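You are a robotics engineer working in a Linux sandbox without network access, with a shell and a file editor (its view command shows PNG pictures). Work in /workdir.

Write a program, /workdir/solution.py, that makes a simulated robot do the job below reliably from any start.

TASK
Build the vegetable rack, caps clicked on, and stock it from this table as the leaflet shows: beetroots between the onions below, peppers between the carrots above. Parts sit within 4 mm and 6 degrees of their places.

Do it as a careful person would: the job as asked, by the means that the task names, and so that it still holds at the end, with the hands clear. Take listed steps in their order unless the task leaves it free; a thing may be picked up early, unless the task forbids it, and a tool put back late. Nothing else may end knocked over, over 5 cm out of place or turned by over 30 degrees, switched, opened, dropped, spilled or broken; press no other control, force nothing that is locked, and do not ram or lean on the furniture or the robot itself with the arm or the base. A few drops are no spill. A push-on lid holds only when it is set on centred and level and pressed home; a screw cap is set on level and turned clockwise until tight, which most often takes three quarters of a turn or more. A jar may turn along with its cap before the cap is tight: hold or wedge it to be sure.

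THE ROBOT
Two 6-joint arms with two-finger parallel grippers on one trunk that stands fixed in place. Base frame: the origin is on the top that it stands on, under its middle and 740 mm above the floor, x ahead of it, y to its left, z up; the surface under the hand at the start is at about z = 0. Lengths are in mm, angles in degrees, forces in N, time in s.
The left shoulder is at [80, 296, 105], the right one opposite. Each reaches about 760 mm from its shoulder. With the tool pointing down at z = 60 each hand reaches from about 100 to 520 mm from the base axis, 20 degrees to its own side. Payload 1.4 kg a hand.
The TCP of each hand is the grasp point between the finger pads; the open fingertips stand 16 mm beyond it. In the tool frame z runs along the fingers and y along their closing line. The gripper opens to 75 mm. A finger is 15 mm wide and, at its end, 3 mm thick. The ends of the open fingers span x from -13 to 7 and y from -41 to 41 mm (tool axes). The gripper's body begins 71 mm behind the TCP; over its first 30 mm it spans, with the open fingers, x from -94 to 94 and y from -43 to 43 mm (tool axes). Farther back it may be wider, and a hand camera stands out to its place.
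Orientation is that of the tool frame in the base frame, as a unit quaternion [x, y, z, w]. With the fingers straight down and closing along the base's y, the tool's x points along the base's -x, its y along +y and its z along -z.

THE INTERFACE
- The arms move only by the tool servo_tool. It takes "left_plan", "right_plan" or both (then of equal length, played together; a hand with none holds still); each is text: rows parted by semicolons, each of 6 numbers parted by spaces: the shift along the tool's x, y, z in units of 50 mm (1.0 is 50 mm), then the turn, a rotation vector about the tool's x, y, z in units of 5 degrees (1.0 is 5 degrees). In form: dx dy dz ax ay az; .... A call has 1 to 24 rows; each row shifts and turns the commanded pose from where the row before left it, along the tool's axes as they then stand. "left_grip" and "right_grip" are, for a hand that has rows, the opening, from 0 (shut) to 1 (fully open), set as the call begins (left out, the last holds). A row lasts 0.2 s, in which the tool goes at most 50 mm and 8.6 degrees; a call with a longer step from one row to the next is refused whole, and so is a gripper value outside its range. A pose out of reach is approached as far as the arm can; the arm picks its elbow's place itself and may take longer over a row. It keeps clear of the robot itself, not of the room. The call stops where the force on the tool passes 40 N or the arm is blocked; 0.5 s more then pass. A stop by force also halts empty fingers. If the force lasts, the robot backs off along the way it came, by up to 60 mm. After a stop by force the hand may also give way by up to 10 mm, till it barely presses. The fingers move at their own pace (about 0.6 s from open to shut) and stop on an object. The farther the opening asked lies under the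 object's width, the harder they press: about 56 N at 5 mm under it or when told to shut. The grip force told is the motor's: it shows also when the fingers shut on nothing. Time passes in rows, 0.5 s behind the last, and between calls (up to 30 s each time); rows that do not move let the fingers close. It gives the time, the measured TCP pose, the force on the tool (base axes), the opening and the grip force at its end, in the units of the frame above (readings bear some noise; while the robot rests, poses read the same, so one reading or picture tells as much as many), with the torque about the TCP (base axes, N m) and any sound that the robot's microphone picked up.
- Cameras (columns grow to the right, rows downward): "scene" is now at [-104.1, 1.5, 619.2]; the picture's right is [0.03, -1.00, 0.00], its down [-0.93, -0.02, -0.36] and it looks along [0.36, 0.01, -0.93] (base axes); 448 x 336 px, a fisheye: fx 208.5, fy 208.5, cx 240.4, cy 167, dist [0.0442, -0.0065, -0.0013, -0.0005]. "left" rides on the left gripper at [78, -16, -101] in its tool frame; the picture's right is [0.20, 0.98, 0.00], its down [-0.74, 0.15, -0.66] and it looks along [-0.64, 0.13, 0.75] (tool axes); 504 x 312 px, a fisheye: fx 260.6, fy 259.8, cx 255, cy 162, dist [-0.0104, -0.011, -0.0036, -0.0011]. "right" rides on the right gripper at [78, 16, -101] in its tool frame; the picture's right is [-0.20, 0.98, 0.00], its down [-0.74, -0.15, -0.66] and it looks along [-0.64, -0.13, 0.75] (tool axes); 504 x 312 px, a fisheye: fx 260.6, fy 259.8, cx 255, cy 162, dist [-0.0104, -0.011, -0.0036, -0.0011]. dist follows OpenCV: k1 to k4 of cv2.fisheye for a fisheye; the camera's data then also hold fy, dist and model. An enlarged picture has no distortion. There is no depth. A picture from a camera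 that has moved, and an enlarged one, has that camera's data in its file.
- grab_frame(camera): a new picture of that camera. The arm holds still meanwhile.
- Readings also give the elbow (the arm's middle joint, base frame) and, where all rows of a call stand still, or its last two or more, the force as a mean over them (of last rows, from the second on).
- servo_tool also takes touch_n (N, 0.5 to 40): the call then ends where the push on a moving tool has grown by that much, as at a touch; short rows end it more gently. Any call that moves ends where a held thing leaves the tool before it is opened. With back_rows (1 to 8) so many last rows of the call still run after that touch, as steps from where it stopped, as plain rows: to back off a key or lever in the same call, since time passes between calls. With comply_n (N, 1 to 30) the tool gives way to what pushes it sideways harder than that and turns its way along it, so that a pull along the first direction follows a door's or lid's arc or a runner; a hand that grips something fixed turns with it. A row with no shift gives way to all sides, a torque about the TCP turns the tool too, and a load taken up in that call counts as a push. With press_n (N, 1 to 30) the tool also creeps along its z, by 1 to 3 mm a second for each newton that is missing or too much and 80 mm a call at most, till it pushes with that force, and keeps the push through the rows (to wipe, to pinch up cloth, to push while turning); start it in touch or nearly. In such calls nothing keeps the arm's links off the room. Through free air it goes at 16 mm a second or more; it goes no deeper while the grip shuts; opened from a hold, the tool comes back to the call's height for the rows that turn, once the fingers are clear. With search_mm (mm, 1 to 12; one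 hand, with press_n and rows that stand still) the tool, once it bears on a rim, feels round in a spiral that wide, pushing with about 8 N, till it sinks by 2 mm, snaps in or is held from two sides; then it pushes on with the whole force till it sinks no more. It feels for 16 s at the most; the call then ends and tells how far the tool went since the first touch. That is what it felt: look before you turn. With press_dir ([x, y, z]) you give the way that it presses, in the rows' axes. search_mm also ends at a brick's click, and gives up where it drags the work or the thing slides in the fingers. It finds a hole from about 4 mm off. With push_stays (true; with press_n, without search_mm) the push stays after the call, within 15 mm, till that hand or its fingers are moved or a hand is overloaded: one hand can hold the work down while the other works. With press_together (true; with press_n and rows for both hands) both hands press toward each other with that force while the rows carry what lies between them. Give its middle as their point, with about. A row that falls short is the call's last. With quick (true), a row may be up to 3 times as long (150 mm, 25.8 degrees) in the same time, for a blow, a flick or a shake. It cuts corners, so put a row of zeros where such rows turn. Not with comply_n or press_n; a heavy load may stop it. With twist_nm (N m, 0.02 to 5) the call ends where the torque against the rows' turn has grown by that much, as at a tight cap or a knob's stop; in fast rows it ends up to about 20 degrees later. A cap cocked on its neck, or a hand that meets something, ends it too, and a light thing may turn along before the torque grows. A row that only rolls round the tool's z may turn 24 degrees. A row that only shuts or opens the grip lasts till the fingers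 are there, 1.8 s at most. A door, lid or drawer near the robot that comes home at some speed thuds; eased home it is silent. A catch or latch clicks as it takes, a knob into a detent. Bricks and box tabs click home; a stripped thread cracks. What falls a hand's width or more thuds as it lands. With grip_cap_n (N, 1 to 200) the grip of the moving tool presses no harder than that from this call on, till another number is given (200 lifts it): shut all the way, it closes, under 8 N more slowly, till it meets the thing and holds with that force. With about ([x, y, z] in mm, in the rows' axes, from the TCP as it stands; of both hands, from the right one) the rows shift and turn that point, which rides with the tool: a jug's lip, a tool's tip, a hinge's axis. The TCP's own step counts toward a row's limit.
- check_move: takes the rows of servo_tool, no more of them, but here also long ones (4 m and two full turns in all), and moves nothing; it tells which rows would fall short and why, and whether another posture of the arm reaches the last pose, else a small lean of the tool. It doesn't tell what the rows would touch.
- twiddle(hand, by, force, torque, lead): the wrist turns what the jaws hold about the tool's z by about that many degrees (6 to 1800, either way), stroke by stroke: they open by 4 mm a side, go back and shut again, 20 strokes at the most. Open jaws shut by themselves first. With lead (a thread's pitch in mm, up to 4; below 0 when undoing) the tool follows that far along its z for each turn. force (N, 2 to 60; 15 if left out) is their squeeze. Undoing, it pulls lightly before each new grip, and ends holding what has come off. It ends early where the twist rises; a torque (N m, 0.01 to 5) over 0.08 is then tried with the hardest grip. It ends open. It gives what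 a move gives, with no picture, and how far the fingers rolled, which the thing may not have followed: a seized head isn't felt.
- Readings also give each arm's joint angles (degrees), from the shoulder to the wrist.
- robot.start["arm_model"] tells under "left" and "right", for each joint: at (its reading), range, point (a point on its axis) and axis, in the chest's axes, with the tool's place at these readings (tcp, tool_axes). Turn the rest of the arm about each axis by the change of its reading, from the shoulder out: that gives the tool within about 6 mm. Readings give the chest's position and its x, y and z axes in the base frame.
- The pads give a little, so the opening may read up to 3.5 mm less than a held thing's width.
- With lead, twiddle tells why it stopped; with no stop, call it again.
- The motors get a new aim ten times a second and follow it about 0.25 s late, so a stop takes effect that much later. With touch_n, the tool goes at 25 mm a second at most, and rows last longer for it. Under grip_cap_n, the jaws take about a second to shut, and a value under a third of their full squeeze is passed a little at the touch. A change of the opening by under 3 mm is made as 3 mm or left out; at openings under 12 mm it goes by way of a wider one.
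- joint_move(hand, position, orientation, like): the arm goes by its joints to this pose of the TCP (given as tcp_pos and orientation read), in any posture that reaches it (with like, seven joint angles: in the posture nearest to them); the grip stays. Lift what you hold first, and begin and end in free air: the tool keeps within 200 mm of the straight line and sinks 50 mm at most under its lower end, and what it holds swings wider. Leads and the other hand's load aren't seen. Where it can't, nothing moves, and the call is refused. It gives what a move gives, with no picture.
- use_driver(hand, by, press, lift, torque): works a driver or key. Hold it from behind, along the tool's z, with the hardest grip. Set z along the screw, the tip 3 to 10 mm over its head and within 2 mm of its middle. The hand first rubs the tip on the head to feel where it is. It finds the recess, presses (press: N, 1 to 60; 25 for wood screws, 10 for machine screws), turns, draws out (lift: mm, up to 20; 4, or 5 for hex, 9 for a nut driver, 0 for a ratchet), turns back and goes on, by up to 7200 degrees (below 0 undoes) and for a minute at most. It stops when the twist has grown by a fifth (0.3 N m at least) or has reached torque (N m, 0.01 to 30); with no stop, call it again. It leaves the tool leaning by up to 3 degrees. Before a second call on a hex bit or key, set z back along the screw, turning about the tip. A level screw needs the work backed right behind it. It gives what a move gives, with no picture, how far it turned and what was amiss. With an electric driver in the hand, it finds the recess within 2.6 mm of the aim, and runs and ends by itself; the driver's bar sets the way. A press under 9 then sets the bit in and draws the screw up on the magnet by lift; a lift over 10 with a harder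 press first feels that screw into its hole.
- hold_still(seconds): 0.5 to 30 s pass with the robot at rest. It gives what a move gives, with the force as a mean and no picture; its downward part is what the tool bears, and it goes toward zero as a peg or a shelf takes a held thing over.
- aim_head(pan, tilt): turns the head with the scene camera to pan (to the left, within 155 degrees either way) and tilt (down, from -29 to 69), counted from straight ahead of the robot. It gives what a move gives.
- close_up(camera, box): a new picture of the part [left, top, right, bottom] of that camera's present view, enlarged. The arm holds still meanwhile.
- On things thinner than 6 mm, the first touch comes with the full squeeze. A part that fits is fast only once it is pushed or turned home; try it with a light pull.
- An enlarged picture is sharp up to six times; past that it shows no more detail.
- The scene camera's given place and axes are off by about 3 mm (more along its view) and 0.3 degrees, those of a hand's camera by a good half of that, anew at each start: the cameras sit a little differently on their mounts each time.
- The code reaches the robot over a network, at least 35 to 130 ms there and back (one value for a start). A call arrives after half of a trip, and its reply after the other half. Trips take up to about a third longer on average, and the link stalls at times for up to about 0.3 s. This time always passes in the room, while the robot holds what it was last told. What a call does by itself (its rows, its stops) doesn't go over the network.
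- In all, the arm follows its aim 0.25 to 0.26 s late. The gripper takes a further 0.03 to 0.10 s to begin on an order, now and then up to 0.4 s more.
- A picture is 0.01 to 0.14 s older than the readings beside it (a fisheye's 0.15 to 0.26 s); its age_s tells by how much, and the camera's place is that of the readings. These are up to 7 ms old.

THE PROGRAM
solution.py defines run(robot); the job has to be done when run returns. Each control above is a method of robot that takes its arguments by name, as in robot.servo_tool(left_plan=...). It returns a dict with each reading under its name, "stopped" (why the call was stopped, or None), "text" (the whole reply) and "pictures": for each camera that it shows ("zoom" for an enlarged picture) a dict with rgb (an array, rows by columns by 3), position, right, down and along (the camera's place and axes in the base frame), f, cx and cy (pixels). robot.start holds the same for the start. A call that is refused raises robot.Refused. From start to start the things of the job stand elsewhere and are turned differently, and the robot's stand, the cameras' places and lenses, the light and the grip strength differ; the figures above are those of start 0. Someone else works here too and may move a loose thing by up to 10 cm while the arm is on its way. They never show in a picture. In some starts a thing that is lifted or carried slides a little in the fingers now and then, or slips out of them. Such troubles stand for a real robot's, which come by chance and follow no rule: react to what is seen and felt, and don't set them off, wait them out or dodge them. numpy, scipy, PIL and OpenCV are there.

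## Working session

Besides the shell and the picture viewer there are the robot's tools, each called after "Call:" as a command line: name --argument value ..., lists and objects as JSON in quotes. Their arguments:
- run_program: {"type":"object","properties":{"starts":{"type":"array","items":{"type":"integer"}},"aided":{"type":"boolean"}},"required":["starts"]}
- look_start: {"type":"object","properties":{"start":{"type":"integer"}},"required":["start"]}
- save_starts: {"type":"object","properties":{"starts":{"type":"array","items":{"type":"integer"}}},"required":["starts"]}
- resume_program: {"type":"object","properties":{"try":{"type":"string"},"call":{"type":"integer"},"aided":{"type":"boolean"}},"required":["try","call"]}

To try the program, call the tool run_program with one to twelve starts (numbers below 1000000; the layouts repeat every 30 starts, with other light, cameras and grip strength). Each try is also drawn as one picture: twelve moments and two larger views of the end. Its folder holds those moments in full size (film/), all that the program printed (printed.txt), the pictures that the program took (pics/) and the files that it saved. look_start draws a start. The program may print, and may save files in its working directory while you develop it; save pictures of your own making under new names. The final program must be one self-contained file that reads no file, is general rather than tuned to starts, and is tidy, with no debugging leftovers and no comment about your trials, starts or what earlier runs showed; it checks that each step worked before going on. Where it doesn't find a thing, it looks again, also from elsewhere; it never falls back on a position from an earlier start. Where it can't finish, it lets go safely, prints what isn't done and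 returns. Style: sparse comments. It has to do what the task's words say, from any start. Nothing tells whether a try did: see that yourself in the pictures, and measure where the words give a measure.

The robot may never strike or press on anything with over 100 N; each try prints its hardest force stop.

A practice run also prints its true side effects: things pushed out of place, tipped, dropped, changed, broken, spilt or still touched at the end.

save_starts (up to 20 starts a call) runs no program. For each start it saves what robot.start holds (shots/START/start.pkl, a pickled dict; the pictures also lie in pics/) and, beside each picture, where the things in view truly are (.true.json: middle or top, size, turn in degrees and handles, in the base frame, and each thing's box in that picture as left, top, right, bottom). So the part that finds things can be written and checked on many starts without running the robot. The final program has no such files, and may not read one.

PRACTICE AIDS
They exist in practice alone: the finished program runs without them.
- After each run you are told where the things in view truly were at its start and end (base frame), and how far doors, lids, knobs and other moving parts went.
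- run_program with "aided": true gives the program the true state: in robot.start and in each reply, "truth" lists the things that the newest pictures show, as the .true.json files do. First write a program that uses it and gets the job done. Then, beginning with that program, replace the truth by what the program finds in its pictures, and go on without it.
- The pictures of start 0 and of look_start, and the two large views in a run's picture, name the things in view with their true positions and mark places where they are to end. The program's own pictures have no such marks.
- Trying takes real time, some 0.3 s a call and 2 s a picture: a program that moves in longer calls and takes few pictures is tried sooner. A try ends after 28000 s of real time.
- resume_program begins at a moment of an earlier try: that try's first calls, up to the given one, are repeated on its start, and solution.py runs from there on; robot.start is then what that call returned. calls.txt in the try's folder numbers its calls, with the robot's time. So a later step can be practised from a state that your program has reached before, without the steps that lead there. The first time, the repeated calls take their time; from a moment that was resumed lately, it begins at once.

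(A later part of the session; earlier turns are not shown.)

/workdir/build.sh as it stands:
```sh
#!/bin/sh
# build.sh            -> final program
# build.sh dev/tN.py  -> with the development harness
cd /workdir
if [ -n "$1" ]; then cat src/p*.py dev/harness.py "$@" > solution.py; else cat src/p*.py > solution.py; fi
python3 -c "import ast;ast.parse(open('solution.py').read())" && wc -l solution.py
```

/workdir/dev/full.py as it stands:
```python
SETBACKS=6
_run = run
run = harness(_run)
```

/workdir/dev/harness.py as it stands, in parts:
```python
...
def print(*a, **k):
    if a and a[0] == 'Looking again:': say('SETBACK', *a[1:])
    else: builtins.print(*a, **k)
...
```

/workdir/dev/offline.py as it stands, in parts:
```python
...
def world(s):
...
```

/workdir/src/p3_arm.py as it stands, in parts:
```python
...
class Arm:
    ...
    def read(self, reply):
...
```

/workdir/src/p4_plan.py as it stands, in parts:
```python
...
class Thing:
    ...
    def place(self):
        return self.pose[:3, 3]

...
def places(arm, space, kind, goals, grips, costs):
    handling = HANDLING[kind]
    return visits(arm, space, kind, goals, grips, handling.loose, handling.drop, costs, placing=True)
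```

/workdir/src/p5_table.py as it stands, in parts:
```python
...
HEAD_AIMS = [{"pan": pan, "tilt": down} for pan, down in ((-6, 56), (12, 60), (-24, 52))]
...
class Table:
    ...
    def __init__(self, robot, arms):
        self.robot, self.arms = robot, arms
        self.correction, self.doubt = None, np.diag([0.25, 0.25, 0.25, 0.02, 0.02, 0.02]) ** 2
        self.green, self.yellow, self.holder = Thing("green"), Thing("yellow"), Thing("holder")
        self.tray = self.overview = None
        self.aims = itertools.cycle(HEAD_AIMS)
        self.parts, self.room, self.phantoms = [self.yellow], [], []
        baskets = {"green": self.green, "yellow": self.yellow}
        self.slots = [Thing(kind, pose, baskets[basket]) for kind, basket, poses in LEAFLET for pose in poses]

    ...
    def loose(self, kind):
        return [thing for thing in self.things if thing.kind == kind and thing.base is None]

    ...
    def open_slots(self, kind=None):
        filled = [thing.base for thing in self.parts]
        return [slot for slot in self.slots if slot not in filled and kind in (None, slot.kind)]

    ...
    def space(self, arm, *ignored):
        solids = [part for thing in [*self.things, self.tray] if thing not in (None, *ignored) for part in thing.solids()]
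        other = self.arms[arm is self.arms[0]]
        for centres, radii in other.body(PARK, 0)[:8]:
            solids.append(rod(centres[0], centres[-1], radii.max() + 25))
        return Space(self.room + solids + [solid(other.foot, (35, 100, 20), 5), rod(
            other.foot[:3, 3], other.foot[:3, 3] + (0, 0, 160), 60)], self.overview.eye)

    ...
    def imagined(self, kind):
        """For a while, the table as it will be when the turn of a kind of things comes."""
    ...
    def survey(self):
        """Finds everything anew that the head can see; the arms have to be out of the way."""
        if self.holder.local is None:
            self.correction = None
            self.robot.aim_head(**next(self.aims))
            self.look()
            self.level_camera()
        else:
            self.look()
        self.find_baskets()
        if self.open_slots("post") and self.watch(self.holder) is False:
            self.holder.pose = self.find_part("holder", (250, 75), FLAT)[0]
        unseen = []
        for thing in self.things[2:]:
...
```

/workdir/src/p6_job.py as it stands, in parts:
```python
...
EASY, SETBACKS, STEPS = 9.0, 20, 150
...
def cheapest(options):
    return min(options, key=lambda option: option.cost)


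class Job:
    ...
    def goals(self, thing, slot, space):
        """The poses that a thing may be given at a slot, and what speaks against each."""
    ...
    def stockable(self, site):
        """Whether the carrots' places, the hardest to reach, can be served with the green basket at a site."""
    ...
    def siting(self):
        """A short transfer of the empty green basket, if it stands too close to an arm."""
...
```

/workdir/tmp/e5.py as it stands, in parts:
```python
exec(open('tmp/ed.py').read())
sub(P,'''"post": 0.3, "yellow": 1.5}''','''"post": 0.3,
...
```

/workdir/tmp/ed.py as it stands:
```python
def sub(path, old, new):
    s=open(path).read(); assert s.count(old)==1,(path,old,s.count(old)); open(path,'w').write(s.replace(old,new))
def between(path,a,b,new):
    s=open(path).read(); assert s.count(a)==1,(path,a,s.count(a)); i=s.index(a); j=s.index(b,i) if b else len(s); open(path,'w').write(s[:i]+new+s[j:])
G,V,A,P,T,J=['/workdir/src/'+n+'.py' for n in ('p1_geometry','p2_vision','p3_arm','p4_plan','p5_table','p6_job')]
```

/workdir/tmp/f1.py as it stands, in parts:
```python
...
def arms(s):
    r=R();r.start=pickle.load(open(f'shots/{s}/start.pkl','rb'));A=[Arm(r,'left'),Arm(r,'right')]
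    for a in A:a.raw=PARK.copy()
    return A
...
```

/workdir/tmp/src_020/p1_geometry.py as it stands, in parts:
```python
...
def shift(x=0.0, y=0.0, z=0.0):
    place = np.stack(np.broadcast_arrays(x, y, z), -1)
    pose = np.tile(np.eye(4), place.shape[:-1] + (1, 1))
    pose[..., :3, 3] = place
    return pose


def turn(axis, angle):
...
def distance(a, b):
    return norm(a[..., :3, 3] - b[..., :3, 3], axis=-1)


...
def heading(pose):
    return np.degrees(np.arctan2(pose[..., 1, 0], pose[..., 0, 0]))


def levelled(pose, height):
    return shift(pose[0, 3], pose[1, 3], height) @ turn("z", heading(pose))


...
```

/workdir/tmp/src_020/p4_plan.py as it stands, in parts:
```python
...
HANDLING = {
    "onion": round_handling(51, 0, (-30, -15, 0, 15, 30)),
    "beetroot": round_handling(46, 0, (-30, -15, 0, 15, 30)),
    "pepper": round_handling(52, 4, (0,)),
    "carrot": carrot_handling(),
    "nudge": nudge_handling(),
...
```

```bash
cd /workdir; cat src/p1_geometry.py src/p4_plan.py
```

```text
"""Builds the vegetable rack and stocks it as the leaflet shows.

Lengths are in mm and angles in degrees. A pose is a 4 x 4 matrix, and a step
is a shift followed by a rotation vector, both along the world's axes.
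"""
import contextlib
import copy
import itertools

import cv2
import numpy as np
from scipy.optimize import linear_sum_assignment
from scipy.sparse.csgraph import dijkstra
from scipy.spatial.transform import Rotation

norm = np.linalg.norm


class Setback(Exception):
    """A step did not work out; the table has to be looked at again."""


# ---------------------------------------------------------------- geometry

def shift(x=0.0, y=0.0, z=0.0):
    place = np.stack(np.broadcast_arrays(x, y, z), -1)
    pose = np.tile(np.eye(4), place.shape[:-1] + (1, 1))
    pose[..., :3, 3] = place
    return pose


def turn(axis, angle):
    i, j = {"x": (1, 2), "y": (2, 0), "z": (0, 1)}[axis]
    angle = np.radians(angle)
    pose = np.tile(np.eye(4), np.shape(angle) + (1, 1))
    pose[..., i, i] = pose[..., j, j] = np.cos(angle)
    pose[..., j, i] = np.sin(angle)
    pose[..., i, j] = -np.sin(angle)
    return pose


def inv(pose):
    return np.linalg.inv(pose)


def apply(pose, points):
    return np.asarray(points) @ np.swapaxes(pose[..., :3, :3], -1, -2) + pose[..., None, :3, 3]


def unit(vectors):
    return vectors / (norm(vectors, axis=-1, keepdims=True) + 1e-12)


def stepped(pose, step):
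    step = np.asarray(step, float)
    spin = Rotation.from_rotvec(step[..., 3:].reshape(-1, 3), degrees=True).as_matrix()
    result = shift(*np.moveaxis(pose[..., :3, 3] + step[..., :3], -1, 0))
    result[..., :3, :3] = spin.reshape(step.shape[:-1] + (3, 3)) @ pose[..., :3, :3]
    return result


def step_between(a, b):
    spin = b[..., :3, :3] @ np.swapaxes(a[..., :3, :3], -1, -2)
    angles = Rotation.from_matrix(spin.reshape(-1, 3, 3)).as_rotvec(degrees=True)
    return np.concatenate([b[..., :3, 3] - a[..., :3, 3], angles.reshape(spin.shape[:-1])], -1)


def distance(a, b):
    return norm(a[..., :3, 3] - b[..., :3, 3], axis=-1)


def tilt(pose):
    return np.degrees(np.arccos(np.clip(pose[..., 2, 2], -1, 1)))


def heading(pose):
    return np.degrees(np.arctan2(pose[..., 1, 0], pose[..., 0, 0]))


def levelled(pose, height):
    return shift(pose[0, 3], pose[1, 3], height) @ turn("z", heading(pose))


def grid(*axes):
    return np.array(list(itertools.product(*axes)), float)


def span(reach, pitch):
    count = int(reach / pitch)
    return pitch * np.arange(-count, count + 1)


def spread(frame, sigmas):
    """Covariance of a step, from sigmas along and about the axes of frame."""
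    gain = np.kron(np.eye(2), frame[:3, :3]) * sigmas
    return gain @ gain.T


def carried(cover, source, target):
    """The covariance of a step of source, as it shows at target."""
    gain = np.eye(6)
    gain[:3, 3:] = np.radians(np.cross(np.eye(3), target[:3, 3] - source[:3, 3]).T)
    return gain @ cover @ gain.T


def slopes(function, at, size=0.01):
    """Derivative of a pose with respect to each of its parameters, as steps."""
    return step_between(function(at), function(at + size * np.eye(len(at)))).T / size


def ramp(value, zero, one):
    return np.clip((value - zero) / (one - zero), 0, 1)


# ---------------------------------------------------------------- planning

WEIGHTS = {"onion": 0.7, "beetroot": 0.6, "pepper": 0.6, "carrot": 0.6, "cap": 0.0, "post": 0.3,
           "green": 1.5, "yellow": 1.5}


def solid(pose, half=(0, 0, 0), radius=0.0):
    """A box with rounded edges; it may be as thin as a rod or a ball."""
    return pose, half, radius


def rod(a, b, radius):
    axis = np.subtract(b, a)
    pose = shift(*np.add(a, b) / 2) @ turn("z", np.degrees(np.arctan2(axis[1], axis[0])))
    return solid(pose @ turn("y", np.degrees(np.arctan2(norm(axis[:2]), axis[2]))), (0, 0, norm(axis) / 2), radius)


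def basket_solids(lug_foot):
    a, b, _ = basket_wall(31, 1)
    solids = [solid(shift(z=FLOOR / 2), (a - 4, b - 4, FLOOR / 2))]
    for side in range(4):
        along, out = (b, a) if side % 2 else (a, b)
        solids.append(solid(turn("z", 90 * side) @ shift(0, out, 31) @ turn("x", -5.65), (along - 4, 0, 29), 2.2))
    for x, y in LUGS:
        solids.append(solid(shift(x, y, (lug_foot + RIM) / 2), (8, 8, (RIM - lug_foot) / 2 - 4), 4))
        solids.append(solid(shift(np.sign(x) * (a - 3), np.sign(y) * (b - 3), 31), (0, 0, 26), 5))
    return solids


SOLIDS = {
    "green": basket_solids(0),
    "yellow": basket_solids(RING_FOOT),
    "holder": [solid(shift(z=18), (117, 22, 18)), solid(shift(z=3), (120, 32, 3))],
    "tray": [solid(shift(z=2), (150, 126, 2))] + [solid(turn("z", 90 * side) @ shift(0, out, 8), (along, 3, 4), 4)
                                                 for side, (along, out) in enumerate(((152, 130), (130, 152)) * 2)],
    "post": [rod((0, 0, 7), (0, 0, SHOULDER - 5), 7.5), rod((0, 0, SHOULDER), (0, 0, POST_LENGTH - 4), 4.8)],
    "cap": [solid(shift(z=9), (5, 5, 3), 6)],
    "onion": [solid(shift(), radius=26), rod((0, 0, 0), (0, 0, 27), 6)],
    "beetroot": [solid(shift(), radius=24)],
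    "pepper": [rod((0, 0, -10), (0, 0, -2), 26.5), rod((0, 0, 0), (0, 0, 33), 6)],
    "carrot": [rod((-0.5, -2.5, 0), (-2, 0, 60), 14.6), rod((4.5, -0.5, -65), (0, -3, -10), 10.5)],
}
LOADS = {
    **dict.fromkeys(BASKETS, np.vstack([
        balls(9, span(100, 25), span(66, 22), [9]), balls(11, LUGS[::2, 0], LUGS[:2, 1], [54]),
        np.insert(rounded_loop(110, 75, 14, 55)[::2], 3, 9, axis=1)])),
    "post": bead_line((0, 0, 7), (0, 0, POST_LENGTH - 6), 8, 14),
    "cap": balls(12, [0], [0], [10]),
    "onion": balls(26, [0], [0], [0]),
    "beetroot": balls(24, [0], [0], [0]),
    "pepper": balls(26, [0], [0], (-11, 0)),
    "carrot": CARROT[1:8, [1, 2, 0, 3]] + (0, 0, 0, 1),
}


class Thing:
    """A thing of the job, or a slot for one. If it has a base, it rides on that."""

    def __init__(self, kind, local=None, base=None, score=1.0):
        self.kind, self.local, self.base, self.score = kind, local, base, score
        self.tries, self.mends, self.allowance = 0, 0, np.zeros(3)

    @property
    def pose(self):
        return self.local if self.base is None else self.base.pose @ self.local

    @pose.setter
    def pose(self, pose):
        self.local = pose if self.base is None else inv(self.base.pose) @ pose

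    @property
    def place(self):
        return self.pose[:3, 3]

    @property
    def points(self):
        return apply(self.pose, SHAPES[self.kind].points)

    def rest_on(self, base):
        pose, self.base = self.pose, base
        self.pose = pose

    def solids(self):
        return [(self.pose @ pose, half, radius) for pose, half, radius in SOLIDS[self.kind]]


class Space:
    """What an arm has to keep clear of, and from where the head watches."""

    def __init__(self, solids, eye=None):
        self.eye = eye
        poses, halves, radii = zip(*solids)
        back = inv(np.array(poses)).astype(np.float32)
        self.axes, self.origins = back[:, :3, :3].transpose(2, 1, 0).reshape(3, -1), back[:, :3, 3].T
        self.halves, self.radii = np.array(halves, np.float32).T, np.array(radii, np.float32)

    def gaps(self, centres, radii):
        """Least gap from each set of balls to each solid."""
        result = []
        for part in np.array_split(centres.astype(np.float32), len(centres) // 40 + 1):
            local = (part.reshape(-1, 3) @ self.axes).reshape(part.shape + (len(self.radii),))
            beyond = np.abs(local + self.origins) - self.halves
            gap = np.sqrt((np.maximum(beyond, 0) ** 2).sum(2)) + np.minimum(beyond.max(2), 0)
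            result.append((gap - np.float32(radii)[:, None]).min(1) - self.radii)
        return np.vstack(result)

    def sight_gap(self, eyes, points):
        share = np.linspace(0.02, 1, 50)[:, None]
        lines = points[..., None, :] + share * (eyes - points)[..., None, :]
        return self.gaps(lines.reshape(-1, len(share), 3), np.zeros(len(share))).min(1)


def sweep(arm, angles, opening, load=None):
    """Centres and radii of the balls of an arm and its load, and the gap between its own parts."""
    groups = arm.body(angles, opening)
    if load is not None:
        groups.append((apply(arm.pose_at(angles), load[:, :3]), load[:, 3]))
    near, near_radii = (np.concatenate(part, axis) for part, axis in zip(zip(*groups[:3]), (1, 0)))
    far, far_radii = (np.concatenate(part, axis) for part, axis in zip(zip(groups[7], *groups[10:]), (1, 0)))
    own = norm(far[:, :, None] - near[:, None], axis=-1) - far_radii[:, None] - near_radii
    centres, radii = (np.concatenate(part, axis) for part, axis in zip(zip(*groups), (1, 0)))
    foot = norm(centres[:, len(near_radii):] - arm.foot[:3, 3] - (0, 0, 70), axis=-1) - radii[len(near_radii):] - 75
    return centres, radii, 3 * np.minimum(own.min((1, 2)) - 8, foot.min(1) - 12)


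def load_of(kind, grip):
    return np.c_[apply(grip, LOADS[kind][:, :3]), LOADS[kind][:, 3]]


def clearance(arm, space, angles, opening, load=None):
    centres, radii, own = sweep(arm, angles, opening, load)
    return np.minimum(space.gaps(centres, radii).min(1), own)


def strain(arm, space, poses, opening, costs, weight=1.0, ample=14.0):
    """Adds to costs what speaks against each tool pose: joints near their ends and narrow gaps."""
    costs = np.array(costs, float)
    live = np.flatnonzero(np.isfinite(costs))
    angles = arm.angles_for(poses[live])
    leeway = arm.leeway(angles)
    wrist = chain(arm.side, np.nan_to_num(angles))[2]
    good = (leeway > 2.5) & (norm(wrist[:, :2, 3], axis=1) > 70) & (angles[:, 2] > 25)
    costs[live[~good]] = np.inf
    live, angles = live[good], angles[good]
    if len(live):
        centres, radii, own = sweep(arm, angles, opening)
        gaps = np.c_[space.gaps(centres, radii), own]
        awkward = 2 * ramp(leeway[good], 10, 2) ** 2 + 0.3 * ((angles[:, 4] - 90) / 45) ** 2
        awkward += 2 * ramp(distance(poses[live], arm.foot), 480, 750) ** 2 + 4 * ramp(angles[:, 2], 55, 25) ** 2
        awkward += sum(2.5 * np.exp(-(norm(angles - sore, axis=1) / 18) ** 2) for sore in arm.sore)
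        narrow = 4 * (np.maximum(1 - gaps / ample, 0) ** 4).sum(1)
        costs[live] += np.where(gaps.min(1) < 0.3, np.inf, weight * (awkward + narrow))
    return costs


def screening(arm, eye, tools, opening, points):
    """For each tool pose, the share of its points that the arm hides from the eye."""
    centres, radii, _ = sweep(arm, arm.angles_for(tools), opening)
    rays = unit(points - eye)
    along = np.minimum((centres - eye) @ np.swapaxes(rays, 1, 2), norm(points - eye, axis=-1)[:, None])
    gaps = norm((centres - eye)[:, :, None] - along[..., None] * rays[:, None], axis=-1) - radii[:, None]
    return ramp(gaps.min(1), 9, 0).mean(1)


class Router:
    """Finds ways for an arm with its load, as lists of joint angles."""

    def __init__(self, arm, space, opening, rng):
        self.arm, self.space, self.opening, self.rng = arm, space, opening, rng
        self.load = load_of(arm.held.kind, arm.grip) if arm.held else None

    def gaps(self, angles):
        return clearance(self.arm, self.space, angles, self.opening, self.load) - (0 if self.arm.views else 25)

    def way_out(self, angles):
        """From a narrow place to where there is room, in short steps through the widest gap."""
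        arm, rng = self.arm, self.rng
        ways, ranks, gaps = angles[None, None], np.zeros(1), self.gaps(angles[None])
        for stride in (12, 16, 20, 25, 30, 30, 35, 35, 35):
            if gaps[0] > 30:
                break
            parents = rng.integers(len(ways), size=400)
            spins = rng.normal(size=(400, 3)) * rng.uniform(size=(400, 1)) ** 2 / 6
            steps = stride * np.c_[unit(rng.normal(size=(400, 3)) + (0, 0, 0.5)), spins]
            trials = arm.angles_for(stepped(arm.pose_at(ways[parents, -1]), steps))
            good = (arm.leeway(trials) > 3) & (trials[:, 2] > 20)
            if not good.any():
                break
            parents, trials = parents[good], trials[good]
            gaps = np.minimum(self.gaps(trials), 35)
            ranks = 0.5 * ranks[parents] + gaps + 0.15 * distance(arm.pose_at(trials), arm.pose_at(angles))
            best = np.argsort(-ranks)[:30]
            for share in (0.33, 0.67):
                between = self.gaps(trials[best] + share * (ways[parents[best], -1] - trials[best]))
                ranks[best] += 2 * np.minimum(between - gaps[best], 0)
            best = best[np.argsort(-ranks[best])[:8]]
            ways = np.concatenate([ways[parents[best]], trials[best, None]], 1)
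            ranks, gaps = ranks[best], gaps[best]
        return list(ways[0])

    def way_between(self, start, goal, margin, count):
        """A way through random postures that keeps a margin, less of it near its ends; or None."""
        arm, rng, ends = self.arm, self.rng, np.array([start, goal])
        end_gaps, end_centres = self.gaps(ends), sweep(arm, ends, self.opening, self.load)[0]

        def clear(angles):
            centres = sweep(arm, angles, self.opening, self.load)[0]
            away = norm(centres[:, None] - end_centres, axis=-1).max(-1)
            needed = np.minimum(margin, (end_gaps - 1.5 + 0.12 * away).min(1))
            wrist = turn("z", arm.side * angles[:, 0]) @ chain(arm.side, angles)[2]
            return (self.gaps(angles) >= needed) & (wrist[:, 0, 3] > 45)

        def length(a, b):
            return norm((a - b) * (7, 7, 6, 4, 3, 2), axis=-1)

        line = start + np.clip(rng.uniform(-0.4, 1.4, (count, 1)), 0, 1) * (goal - start)
        line[:, 1:] += rng.uniform(size=(count, 1)) ** 3 * (PARK - line)[:, 1:]
        noise = rng.normal(size=(count, 6)) * (10, 16, 18, 8, 6, 10) * rng.uniform(0.2, 0.7 + count / 600, (count, 1))
        noise[:, 3] -= noise[:, 1] + noise[:, 2] + np.abs(noise[:, 3])
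        lifts = arm.angles_for(shift(z=np.array([25, 50, 90, 140])) @ arm.pose_at(ends)[:, None])
        nodes = np.vstack([*lifts, line + noise, PARK])
        nodes[:, 3] = np.minimum(nodes[:, 3], HIGH[3] - 6)
        nodes = nodes[arm.leeway(nodes) > 3]
        nodes = np.vstack([ends, nodes[clear(nodes)]])
        lengths = length(nodes[:, None], nodes)
        weights, checked = lengths + lengths ** 2 / 3000 + 60, set()
        for _ in range(count * count // 700):
            before = dijkstra(weights, indices=1, return_predecessors=True)[1]
            path = [0]
            while path[-1] > -1 and path[-1] != 1:
                path.append(before[path[-1]])
            if path[-1] != 1:
                break
            for a, b in zip(path, path[1:]):
                if (a, b) not in checked:
                    between = np.linspace(nodes[a], nodes[b], int(lengths[a, b] / 12) + 3)[1:-1]
                    fine = clear(between)
                    if not fine.all():
                        weights[a, b] = weights[b, a] = 0
                        weights[length(nodes, between[~fine][0]) < 40] *= 1.15
                        break
                    checked.add((a, b))
            else:
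                return list(nodes[path[1:-1]])
        return None

    def route(self, goal):
        out, back = [self.arm.angles], [goal]
        for margin, count in ((30, 200), (30, 350), (18, 450), (18, 650), (9, 800), (6, 1000)):
            middle = self.way_between(out[-1], back[-1], margin, count)
            if middle is not None:
                return out[1:] + middle + back[::-1]
            out, back = self.way_out(out[0]), self.way_out(goal)
        self.arm.sore.append(goal)
        raise Setback("no free way")


class Handling:
    """How a kind of thing is held: tool poses in its own frame with their costs, openings and squeeze.

    The loaded hand comes and goes straight up and down, by lift where it takes the thing and by drop at its place.
    """

    def __init__(self, grips, costs, width, wide, loose, squeeze, lift, drop, turns=np.arange(0, 360, 10)):
        self.grips, self.costs, self.turns = grips, costs, turn("z", turns)
        self.width, self.wide, self.loose, self.squeeze = width, wide, loose, squeeze
        self.lift, self.drop = lift, drop

    def opening_for(self, thing):
        return self.wide if thing.base is None else self.loose + 2


def round_handling(width, height, leans):
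    pitch, lean = grid(np.arange(40, 141, 10), leans).T
    grips = shift(z=height) @ facing(0, pitch, lean) @ shift(1, 0, -6)
    costs = ((pitch - 85) / 35) ** 2 + (lean / 22) ** 2
    return Handling(grips, costs, width, width + 17, width + 9, 22, 45, 45)


def post_handling():
    pitch = np.r_[np.arange(15, 86, 5), np.arange(95, 166, 10)]
    height = np.maximum(POST_LENGTH - 48 / np.sin(np.radians(pitch)), 105)
    costs = ((pitch - 70) / 40) ** 2
    return Handling(shift(z=height) @ facing(0, pitch) @ shift(2, 0, -2), costs, 15, 42, 30, 200, 45, 64)


def cap_handling():
    pitch = np.arange(40, 141, 5)
    tip = 16 * np.sin(np.radians(pitch)) + np.where(pitch < 90, 7, -6) * np.cos(np.radians(pitch))
    back = (tip + 2.5 - 11) / np.sin(np.radians(pitch))
    grips = shift(z=11) @ facing(0, pitch) @ shift(z=-back)
    return Handling(grips, ((pitch - 90) / 28) ** 2, 22, 42, 32, 200, 40, 26)


def on_carrot(along, half=8):
    """A level frame in a carrot, halfway between two of its sections."""
    a, b = (np.array([np.interp(along + end, CARROT[:, 0], CARROT[:, k]) for k in (1, 2)]) for end in (-half, half))
    return shift(*(a + b) / 2, along) @ turn("x", np.degrees(a[1] - b[1]) / (2 * half)) @ turn("y", -90)


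def carrot_handling():
    pitch, bearing, along, lean = grid(np.arange(45, 136, 7.5), (0, 180), span(40, 20), span(17, 8.5)).T
    grips = on_carrot(along) @ shift(z=1) @ turn("x", lean) @ facing(bearing, pitch) @ shift(1, 0, -10)
    return Handling(grips, ((pitch - 85) / 35) ** 2 + ((along - 15) / 50) ** 2, 26, 46, 34, 22, 32, 45, (0,))


def carrot_pushes():
    """Tool poses with the straight edges of both fingers against a carrot's side, their tips just off the floor."""
    pitch, side = grid(np.arange(50, 91, 2.5), (-1, 1)).T
    depth = 16 - (9.5 + 13.5 * np.cos(np.radians(pitch))) / np.sin(np.radians(pitch))
    return on_carrot(12, 35) @ facing(-92.4 * side, pitch) @ shift(-20.4, 0, -depth), 4 * ramp(pitch, 75, 55) ** 2


def basket_handling():
    pitch, flip, along, side = grid(np.arange(40, 141, 5), (0, 180), (-25, -12, 0, 12, 25), (0, 90, 180, 270)).T
    short = side % 180 > 0
    wall = turn("z", side) @ shift(0, np.where(short, *basket_wall(50, 0.7)[:2]), 50) @ turn("x", -5.65)
    grips = wall @ shift(x=along) @ facing(flip, pitch)
    return Handling(grips, ((pitch - 90) / 35) ** 2 + (along / 18) ** 2 + short, 3, 34, 22, 200, 40, 42, (0,))


HANDLING = {
    "onion": round_handling(51, 0, (-30, -15, 0, 15, 30)),
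    "beetroot": round_handling(46, 0, (-30, -15, 0, 15, 30)),
    "pepper": round_handling(52, 2, (0,)),
    "carrot": carrot_handling(),
    "cap": cap_handling(),
    "post": post_handling(),
    **dict.fromkeys(BASKETS, basket_handling()),
}
(PUSHES, PUSH_COSTS), PUSH_OPENING = carrot_pushes(), 68
# Points of the fitted parts that the head should see as they go home.
WATCHED = {"post": grid([0], [0], (-14, 0, 40, 80)), "cap": grid([0], [0], (-12, 2)), "yellow": np.c_[LUGS, [RIM] * 4]}


def fits_between(kind, opening):
    width = HANDLING[kind].width
    return abs(opening - width) < 0.2 * width + 3


class Visit:
    """The hand at a thing: the thing's pose, the tool's pose on it, and where the empty hand waits."""

    def __init__(self, pose, tool, hover, cost):
        self.pose, self.tool, self.hover, self.cost = pose, tool, hover, cost


def visits(arm, space, kind, poses, grips, opening, rise, costs, placing=False):
    """For each grip the best visit to a thing that is at one of the poses; costs go by grip and pose."""
    handling = HANDLING[kind]
    costs = np.repeat(np.broadcast_to(costs, (len(grips), len(poses))), len(handling.turns))
    poses = (poses[:, None] @ handling.turns).reshape(-1, 4, 4)
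    tools = (poses @ grips[:, None]).reshape(-1, 4, 4)
    costs = np.where(arm.leeway(arm.angles_for(shift(z=rise) @ tools)) > 2.5, costs, np.inf)
    costs = strain(arm, space, tools, opening, costs)
    live = np.flatnonzero(np.isfinite(costs))
    if placing and kind in WATCHED and len(live):
        points = apply(shift(z=rise) @ poses[live % len(poses)], WATCHED[kind])
        costs[live] += 2.5 * screening(arm, space.eye, shift(z=rise) @ tools[live], opening, points)
        if kind == "cap":
            costs[live] += 5 * ramp(arm.leeway(arm.pressing(arm.angles_for(tools[live]), 22)), 2, -8)
    table = costs.reshape(len(grips), -1)
    table[table > np.sort(table)[:, :6].max(1, keepdims=True)] = np.inf
    for share in (0, 0.5, 1):
        costs = strain(arm, space, shift(z=share * rise) @ tools, handling.width, costs, weight=0.25)
    ways = [tools @ shift(z=-65), shift(z=65) @ tools, shift(z=40) @ tools @ shift(z=-35)]
    options = np.array([costs + extra for extra in (0, 0.3, 0.15)])
    for k, way in enumerate(ways):
        for share in (0.3, 0.6, 1):
            options[k] = strain(arm, space, tools + share * (way - tools), opening, options[k], weight=0.2)
    best = options.min(0).reshape(len(grips), -1).argmin(1)
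    result = []
    for k, index in enumerate(best):
        n = k * len(poses) + index
        way = options[:, n].argmin()
        result.append(Visit(poses[index], tools[n], ways[way][n], options[way, n]))
    return result


def picks(arm, space, thing):
    handling = HANDLING[thing.kind]
    return visits(arm, space, thing.kind, thing.pose[None], handling.grips, handling.opening_for(thing),
                  handling.lift, handling.costs[:, None])


def places(arm, space, kind, goals, grips, costs):
    handling = HANDLING[kind]
    return visits(arm, space, kind, goals, grips, handling.loose, handling.drop, costs, placing=True)
```

```bash
cd /workdir; cat > tmp/e6.py <<'E'
exec(open('tmp/ed.py').read())
sub(T,"self.aims = itertools.cycle(HEAD_AIMS)","self.attempts = 0")
sub(T,"""            self.correction = None
            self.robot.aim_head(**next(self.aims))
""","""            self.robot.aim_head(**HEAD_AIMS[self.attempts % len(HEAD_AIMS)])
            self.correction, self.attempts = None, self.attempts + 1
""")
E
python3 tmp/e6.py; sed -n 283,340p src/p5_table.py
cat > tmp/sit.py <<'E'
import sys
exec(open('dev/offline.py').read().split("if __name__")[0])
for s,pos in ((2,None),(2,(215,-260)),(0,None),(23,None),(13,None)):
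    j=world(s);T=j.table
    if pos: T.green.pose=levelled(shift(*pos)@turn('z',heading(T.green.pose)),0)
    t=time.time();ok=j.stockable(T.green.pose);t1=time.time()-t
    w=j.siting();print(s,T.green.place,heading(T.green.pose),ok,'%.1f'%t1,w and (w.slot.place,heading(w.slot.pose),w.cost,w.arm.name),'%.1f'%(time.time()-t),flush=True)
E
OMP_NUM_THREADS=1 python3 tmp/sit.py
```

```text
            solid(shift(wall + 100), (105, 2000, 2000)), solid(shift(y=side - 100), (2000, 100, 2000)),
            solid(shift(foot, y[0, edge] - 215) @ turn("y", 30) @ shift(20, 0, 150), (20, 225, 150)),
            solid(shift(400, self.holder.place[1] + 245, 40), (280, 200, 40))]

    @property
    def area(self):
        return (0, 600), (TABLE_AREA[1][0], self.holder.place[1] + 120)

    def spot(self, shot, area):
        """The loose things that a picture shows, wherever they rest."""
        caps = [thing.points for thing in self.things if thing.kind == "cap" and thing.base]
        shot, found = shot.tinted(self.green.points).without(caps), []
        levels = [(shot.without([self.yellow.points] * self.stacked), 2, area)]
        if self.stacked:
            levels.append((shot, self.yellow.place[2] + FLOOR, np.add.outer(self.yellow.place[:2], (-140, 140))))
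        for (view, floor, region), kind in itertools.product(levels, RESTS):
            if kind == "cap":
                view = view.without([thing.points for thing in found + self.things if thing.kind in BALLS])
            for pose, score in detect(view, kind, floor, region):
                if kind in BALLS and purple_kind(view, pose) != kind:
                    continue
                ray, below = pose[:3, 3] - shot.eye, self.floor_at(pose[:3, 3] + (0, 0, 5))
                if abs(below - floor) < 10 and ray[2] < -0.45 * norm(ray):
                    found.append(Thing(kind, shift(*ray * (below - floor) / ray[2]) @ pose, score=score))
        return found

    def notice(self, shot, centre):
        """Corrects the loose things near centre where a picture from a hand clearly shows them elsewhere."""
        found = self.spot(shot, np.add.outer(centre[:2], (-140, 140)))
        for kind in RESTS:
            things, sights = self.loose(kind), [seen for seen in found if seen.kind == kind]
            ways = np.reshape([distance(a.pose, b.pose) for a in things for b in sights], (len(things), len(sights)))
            for a, b in zip(*linear_sum_assignment(np.minimum(ways, 35))):
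                if 7 < ways[a, b] < 35 and sights[b].score > things[a].score - 0.1:
                    things[a].pose, things[a].score = sights[b].pose, sights[b].score

    def admit(self, found):
        """Takes in the likeliest of the things found, as many as the job has."""
        def merit(thing):
            return thing.score - 0.15 * sum(distance(thing.pose, pose) < 15 for pose in self.phantoms)

        for thing in sorted(found, key=merit, reverse=True):
            apart = all(gap_between(thing, other) > -8 for other in self.parts[1:])
            if apart and merit(thing) > 0.5 and self.missing(thing.kind):
                self.parts.append(thing)
                for slot in sorted(self.open_slots(thing.kind), key=lambda slot: misfit(thing, slot))[:1]:
                    if misfit(thing, slot) < (11 if thing.kind in VEGETABLES and slot.tries else 1):
                        thing.rest_on(slot)

    def find_loose(self):
        overview = self.overview.tinted(self.green.points)
        marks = [patch for colour in ("purple", "pepper", "orange", "red")
                 for patch in patches(*overview.plan(colour, 15, self.area, 2.5))]
        found = []
        while marks:
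            pixels = overview.pixels(np.array([mark.mean(0) for mark in marks]))
            near = (np.abs(pixels[:, None] - pixels) < 36).all(-1)
            group = near[near.sum(1).argmax()]
2 [ 251. -343.    0.] -87.0 True 0.6 None 1.1
2 [ 215. -260.    0.] -87.0 True 0.2 None 0.4
0 [290. -85.   0.] -92.0 True 0.4 None 0.9
23 [212.  -5.   0.] -173.0 True 1.3 None 2.7
13 [ 274. -273.    0.] -89.0 True 0.2 None 0.4
```

```bash
cd /workdir; cat tmp/gm.py; cat > tmp/sit.py <<'E'
import sys
exec(open('dev/offline.py').read().split("if __name__")[0])
for s,pos in ((2,(190,-260)),(2,(190,-300)),(2,(200,-420)),(2,(200,-180)),(0,(200,-170)),(0,(190,0)),(0,(380,0)),(2,(350,-300))):
    j=world(s);T=j.table
    if pos: T.green.pose=levelled(shift(*pos)@turn('z',heading(T.green.pose)),0)
    t=time.time();ok=j.stockable(T.green.pose);t1=time.time()-t
    w=j.siting();print(s,T.green.place,heading(T.green.pose),ok,'%.1f'%t1,w and (w.slot.place,heading(w.slot.pose),w.cost,w.arm.name),'%.1f'%(time.time()-t),flush=True)
E
OMP_NUM_THREADS=1 python3 tmp/sit.py
```

```text
import sys
argv=sys.argv[1:];sys.argv=sys.argv[:1]
__name__='x';exec(open('/workdir/dev/offline.py').read())
j=world(2);T=j.table
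T.tray=None;T.room=T.room[:3];T.holder.pose=shift(400,900)
for k,t in enumerate(T.parts): t.pose=shift(300,1100+k*200,0)
def hard():
    out={}
    for kind in COUNTS:
        with T.imagined(kind):
            for slot in T.open_slots(kind):
                best=np.inf
                for arm in sorted(j.arms,key=lambda a:distance(a.foot,slot.pose)):
                    sp=T.space(arm,*T.loose(kind));g,e=j.goals(T.loose(kind)[0],slot,sp)
                    best=min(best,min(v.cost for v in places(arm,sp,kind,g,HANDLING[kind].grips,HANDLING[kind].costs[:,None]+e)))
                    if best<8: break
                out[kind]=max(out.get(kind,0),best)
    return out
for y in map(int,argv):
    row=[]
    for x in (160,190,220,250,300,340,380):
        T.green.pose=shift(x,y)@turn('z',-90)
        if min(Space(T.green.solids()).gaps(np.array([[[60,s*300,20]]]),[60]).min() for s in (1,-1))<0: row.append('   x   ');continue
        o=hard();k=max(o,key=o.get);row.append('%s%4.0f'%(k[:3],o[k]) if np.isfinite(o[k]) else '!'+''.join(q[:2] for q in o if np.isinf(o[q])))
    print(y,' | '.join(row),flush=True)
2 [ 190. -260.    0.] -87.0 True 0.2 None 0.5
2 [ 190. -300.    0.] -87.0 False 0.1 (array([ 221.5, -328.4,    0. ]), np.float64(-87.0), np.float64(0.003111197048597449), 'right') 6.3
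2 [ 200. -420.    0.] -87.0 True 0.7 None 1.3
2 [ 200. -180.    0.] -87.0 True 0.4 None 0.8
0 [ 200. -170.    0.] -92.0 True 0.4 None 0.8
0 [190.   0.   0.] -92.0 True 0.9 None 1.7
0 [380.   0.   0.] -92.0 True 0.4 None 0.9
2 [ 350. -300.    0.] -87.0 True 0.9 None 1.7
```

```bash
cd /workdir; (OMP_NUM_THREADS=1 timeout 500 python3 tmp/gm.py -260 > tmp/g1.txt &  OMP_NUM_THREADS=1 timeout 500 python3 tmp/gm.py -420 > tmp/g2.txt; wait); cat tmp/g1.txt tmp/g2.txt
```

```text
-260    x    |    x    | !ca | car  10 | car   9 | car   9 | car   9
-420    x    |    x    | !ca | !ca | car   9 | car   9 | car   9
```

```bash
cd /workdir; cat > tmp/sit.py <<'E'
import sys
exec(open('dev/offline.py').read().split("if __name__")[0])
j=world(2);T=j.table
for y in (-260,-300,-420,-180):
  for x in (190,205,220,235,250):
    row=[]
    for h in (-96,-93,-90,-87,-84):
        with T.imagined('carrot'):
            T.green.pose=shift(x,y)@turn('z',h);c=[]
            for slot in T.open_slots('carrot'):
                b=np.inf
                for arm in j.arms[::-1]:
                    sp=T.space(arm,*T.loose('carrot'));g,e=j.goals(None,slot,sp)
                    b=min(b,cheapest(places(arm,sp,'carrot',g,HANDLING['carrot'].grips,e)).cost)
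                    if b<12:break
                c.append(b)
        row.append('%4.1f %4.1f'%tuple(c))
    print(x,y,' | '.join(row),flush=True)
E
OMP_NUM_THREADS=1 python3 tmp/sit.py
```

```text
190 -260 10.9  3.0 | 10.9  3.0 | 11.1  3.0 |  5.3  3.5 |  5.3  3.5
205 -260 10.5  2.5 | 10.6  2.6 | 10.8  2.8 |  5.8  2.5 |  5.5  2.4
220 -260 10.3  2.3 | 10.4  2.2 | 10.4  2.1 | 10.5  1.9 |  6.4  1.9
235 -260 10.0  1.8 | 10.1  1.8 | 10.2  1.8 | 10.4  1.8 | 10.5  1.8
250 -260  9.8  1.7 |  9.8  1.7 |  9.9  1.7 | 10.1  1.7 | 10.2  1.7
190 -300 10.2  3.7 | 13.0  3.2 | 13.1  3.1 | 13.6  3.0 | 15.3  2.7
205 -300 11.4  2.7 | 11.2  2.6 | 13.1  2.5 | 13.0  2.5 | 12.9  2.5
220 -300 14.2  2.2 | 13.8  2.2 | 12.1  2.1 | 13.4  2.1 | 13.2  2.1
235 -300 10.6  1.8 |  inf  1.8 | 14.1  1.8 | 12.0  1.8 | 11.4  1.8
250 -300 10.4  1.7 | 10.5  1.7 | 11.4  1.7 | 11.2  1.7 | 11.1  1.7
190 -420  9.0  2.0 |  8.5  2.0 |  8.5  2.0 |  8.6  2.3 |  9.0  2.3
205 -420  8.9  1.9 |  8.4  1.9 |  8.3  1.9 |  8.1  1.9 |  8.2  2.0
220 -420  8.8  1.9 |  8.3  1.9 |  8.2  1.9 |  8.0  1.9 |  8.0  1.9
235 -420  8.8  1.7 |  8.3  1.8 |  8.2  1.8 |  8.0  1.9 |  7.9  1.9
250 -420  8.8  1.7 |  8.3  1.8 |  8.2  1.8 |  7.9  1.8 |  7.9  1.8
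190 -180  8.5  2.3 |  8.4  2.3 |  8.4  2.2 |  8.6  2.2 |  8.7  2.2
205 -180  8.2  2.2 |  8.2  2.1 |  8.4  2.1 |  8.6  2.1 |  8.6  1.9
220 -180  8.0  2.1 |  8.2  2.0 |  8.5  1.9 |  8.5  1.8 |  8.6  1.8
235 -180  7.9  1.9 |  8.2  1.8 |  8.4  1.8 |  8.5  1.7 |  8.5  1.7
250 -180  7.9  1.8 |  8.2  1.7 |  8.4  1.7 |  8.4  1.7 |  8.5  1.6
```

```bash
cd /workdir; cat > tmp/sit.py <<'E'
import sys
argv=sys.argv[1:];sys.argv=sys.argv[:1]
exec(open('dev/offline.py').read().split("if __name__")[0])
j=world(2);T=j.table
T.tray=None;T.room=T.room[:3];T.holder.pose=shift(400,900)
for k,t in enumerate(T.parts): t.pose=shift(300,1100+k*200,0)
for y in map(int,argv):
  for x in (205,220,235,250,270):
    row=[]
    for kind in ('cap','carrot'):
        with T.imagined(kind):
            T.green.pose=shift(x,y)@turn('z',-90);c=[]
            for slot in T.open_slots(kind):
                b=np.inf
                for arm in sorted(j.arms,key=lambda a:distance(a.foot,slot.pose)):
                    sp=T.space(arm,*T.loose(kind));g,e=j.goals(None,slot,sp)
                    b=min(b,cheapest(places(arm,sp,kind,g,HANDLING[kind].grips,e+HANDLING[kind].costs[:,None])).cost)
                    if b<8:break
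                c.append(b)
        row.append(' '.join('%4.1f'%q for q in c))
    print(x,y,' | '.join(row),flush=True)
E
(OMP_NUM_THREADS=1 python3 tmp/sit.py -260 -300 -180 -340 >tmp/g1.txt & OMP_NUM_THREADS=1 python3 tmp/sit.py -420 160 -100 -380 > tmp/g2.txt; wait); cat tmp/g1.txt tmp/g2.txt
```

```text
205 -260  5.4  3.8  inf  2.6 |  7.1  2.8
220 -260  5.4  2.8  inf  2.5 |  7.8  2.2
235 -260  5.5  2.6  4.3  2.4 | 10.5  1.8
250 -260  5.4  2.4  3.5  2.3 | 10.1  1.7
270 -260  5.1  2.2  3.2  2.1 |  9.7  1.6
205 -300  6.4  3.5  5.3  2.5 | 14.7  2.5
220 -300  6.2  3.0  4.0  2.4 | 13.6  2.1
235 -300  6.0  2.8  4.0  2.4 | 15.7  1.8
250 -300  5.8  2.5  3.6  2.3 | 11.9  1.7
270 -300  5.2  2.3  3.1  2.2 |  9.8  1.6
205 -180  4.3  3.0  inf  2.9 |  4.5  2.1
220 -180  4.4  2.8  inf  2.7 |  4.5  1.9
235 -180  4.4  2.6  inf  2.4 |  4.5  1.8
250 -180  4.5  2.5  inf  2.3 |  4.6  1.7
270 -180  4.5  2.4  4.0  2.2 |  5.1  1.7
205 -340  5.8  3.7  5.4  2.6 | 11.7  2.1
220 -340  5.9  2.9  5.4  2.4 | 11.5  2.0
235 -340  6.6  2.5  5.5  2.4 | 11.3  1.8
250 -340  5.8  2.3  4.6  2.3 | 10.6  1.7
270 -340  5.1  2.2  3.1  2.2 |  9.8  1.6
205 -420  inf  3.3  4.3  4.8 |  8.8  1.9
220 -420  inf  2.8  4.4  4.4 |  8.7  1.9
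235 -420  inf  2.5  4.4  3.2 |  8.7  1.9
250 -420  inf  2.4  4.5  2.8 |  8.7  1.8
270 -420  4.6  2.2  4.5  2.4 |  8.5  1.8
205 160  inf  3.2  4.2  2.9 |  5.7  1.9
220 160  inf  2.8  4.2  2.6 |  5.7  1.9
235 160  inf  2.5  4.3  2.5 |  5.7  1.9
250 160  inf  2.3  4.3  2.5 |  5.9  1.8
270 160  4.6  2.2  4.4  2.4 |  6.9  1.8
205 -100  4.1  3.0  6.2  3.7 |  5.1  2.0
220 -100  4.1  2.8  6.4  3.0 |  5.2  2.0
235 -100  4.1  2.7  6.9  2.6 |  5.3  1.9
250 -100  4.1  2.7  6.2  2.4 |  5.8  1.8
270 -100  4.1  2.7  5.1  2.2 |  4.6  1.8
205 -380  6.9  3.4  4.7  3.4 |  9.8  2.0
220 -380  7.0  3.0  4.7  2.5 |  9.6  1.9
235 -380  7.4  2.6  4.8  2.4 |  9.5  1.9
250 -380  6.7  2.4  4.8  2.4 |  9.5  1.8
270 -380  5.0  2.2  4.9  2.3 |  9.4  1.7
```

```bash
cd /workdir; cat > tmp/e7.py <<'E'
exec(open('tmp/ed.py').read())
between(J,"    def stockable(self, site):","    def siting(self):",'''    def stockable(self, site):
        """Whether the hardest places of the rack can be served with the green basket at a site."""
        def served(slot, arm):
            space = table.space(arm, *table.loose(slot.kind))
            goals, extras = self.goals(None, slot, space)
            return cheapest(places(arm, space, slot.kind, goals, HANDLING[slot.kind].grips, extras)).cost < 1.5 * EASY

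        table, fine = self.table, True
        for kind in ("cap", "carrot"):
            with table.imagined(kind):
                table.green.pose = site
                fine = fine and all(any(served(slot, arm) for arm in self.ready_arms) for slot in table.open_slots(kind))
        return fine

''')
E
python3 tmp/e7.py; grep -n "def siting" -B18 -A12 src/p6_job.py
cat > tmp/sit.py <<'E'
import sys
exec(open('dev/offline.py').read().split("if __name__")[0])
for s,pos in ((2,(215,-260)),(2,(220,-300)),(2,(230,-420)),(2,(230,-180)),(0,(200,-170)),(0,(230,160))):
    j=world(s);T=j.table
    if pos: T.green.pose=levelled(shift(*pos)@turn('z',heading(T.green.pose)),0)
    t=time.time();ok=j.stockable(T.green.pose);t1=time.time()-t
    w=j.siting();print(s,T.green.place,heading(T.green.pose),ok,'%.1f'%t1,w and (w.slot.place,heading(w.slot.pose),w.cost,w.arm.name),'%.1f'%(time.time()-t),flush=True)
for s in range(30):
    j=world(s);T=j.table;print(s,T.green.place[:2],round(heading(T.green.pose)),j.stockable(T.green.pose),end='; ')
E
OMP_NUM_THREADS=1 python3 tmp/sit.py
```

```text
200-                if np.isfinite(way.cost):
201-                    way.cost += self.transfers(thing, [slot], way.slot)[0].cost
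202-        return cheapest(ways + [Transfer(thing, None)])
203-
204-    def stockable(self, site):
205-        """Whether the hardest places of the rack can be served with the green basket at a site."""
206-        def served(slot, arm):
207-            space = table.space(arm, *table.loose(slot.kind))
208-            goals, extras = self.goals(None, slot, space)
209-            return cheapest(places(arm, space, slot.kind, goals, HANDLING[slot.kind].grips, extras)).cost < 1.5 * EASY
210-
211-        table, fine = self.table, True
212-        for kind in ("cap", "carrot"):
213-            with table.imagined(kind):
214-                table.green.pose = site
215-                fine = fine and all(any(served(slot, arm) for arm in self.ready_arms) for slot in table.open_slots(kind))
216-        return fine
217-
218:    def siting(self):
219-        """A short transfer of the empty green basket, if it stands too close to an arm."""
220-        green = self.table.green
221-        if not self.stockable(green.pose):
222-            spots = self.table.free_spots(green)
223-            spots.sort(key=lambda spot: -min(distance(spot.pose, arm.foot) for arm in self.arms))
224-            for way in self.transfers(green, spots[:20]):
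225-                if way.cost < 2 * EASY and self.stockable(way.slot.pose):
226-                    return way
227-        return None
228-
229-    def clearing(self):
230-        """A transfer that saves a thing from being walled in by the rack, or turns it round, if one is needed."""
2 [ 215. -260.    0.] -87.0 False 0.1 None 0.6
2 [ 220. -300.    0.] -87.0 True 0.4 None 0.9
2 [ 230. -420.    0.] -87.0 False 0.0 (array([ 269.4, -407.9,    0. ]), np.float64(-87.0), np.float64(0.009322628601117107), 'right') 8.0
2 [ 230. -180.    0.] -87.0 False 0.2 None 0.7
0 [ 200. -170.    0.] -92.0 False 0.2 (array([ 211.4, -130.4,    0. ]), np.float64(-92.0), np.float64(0.012848938824566433), 'right') 2.9
0 [230. 160.   0.] -92.0 False 0.0 None 0.6
0 [290. -85.] -92 True; 1 [232.  51.] -98 True; 2 [ 251. -343.] -87 True; 3 [271. -47.] -80 True; 4 [ 272. -332.] -98 True; 5 [237.  38.] -83 True; 6 [259.  55.] -94 True; 7 [166. -10.] -86 True; 8 [ 270. -269.] -82 True; 9 [233. -21.] -83 True; 10 [ 273. -337.] -96 True; 11 [232.  60.] -93 True; 12 [259.  45.] -103 True; 13 [ 274. -273.] -89 True; 14 [ 253. -250.] -86 True; 15 [ 255. -271.] -78 True; 16 [257. -62.] -84 True; 17 [231. -46.] -88 True; 18 [177.  62.] -73 True; 19 [283.  43.] -91 True; 20 [259.  39.] -100 True; 21 [ 275. -239.] -88 True; 22 [229. -49.] -101 True; 23 [212.  -5.] -173 True; 24 [241.  77.] -95 True; 25 [210.  35.] -177 True; 26 [ 249. -264.] -89 True; 27 [259. -23.] -84 True; 28 [229. -61.] -78 True; 29 [262.  47.] -86 True; 
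```

```bash
cd /workdir; ./build.sh dev/full.py; rm -rf src_bak_1700; cp -r src src_bak_1700
```

```text
2298 solution.py
```

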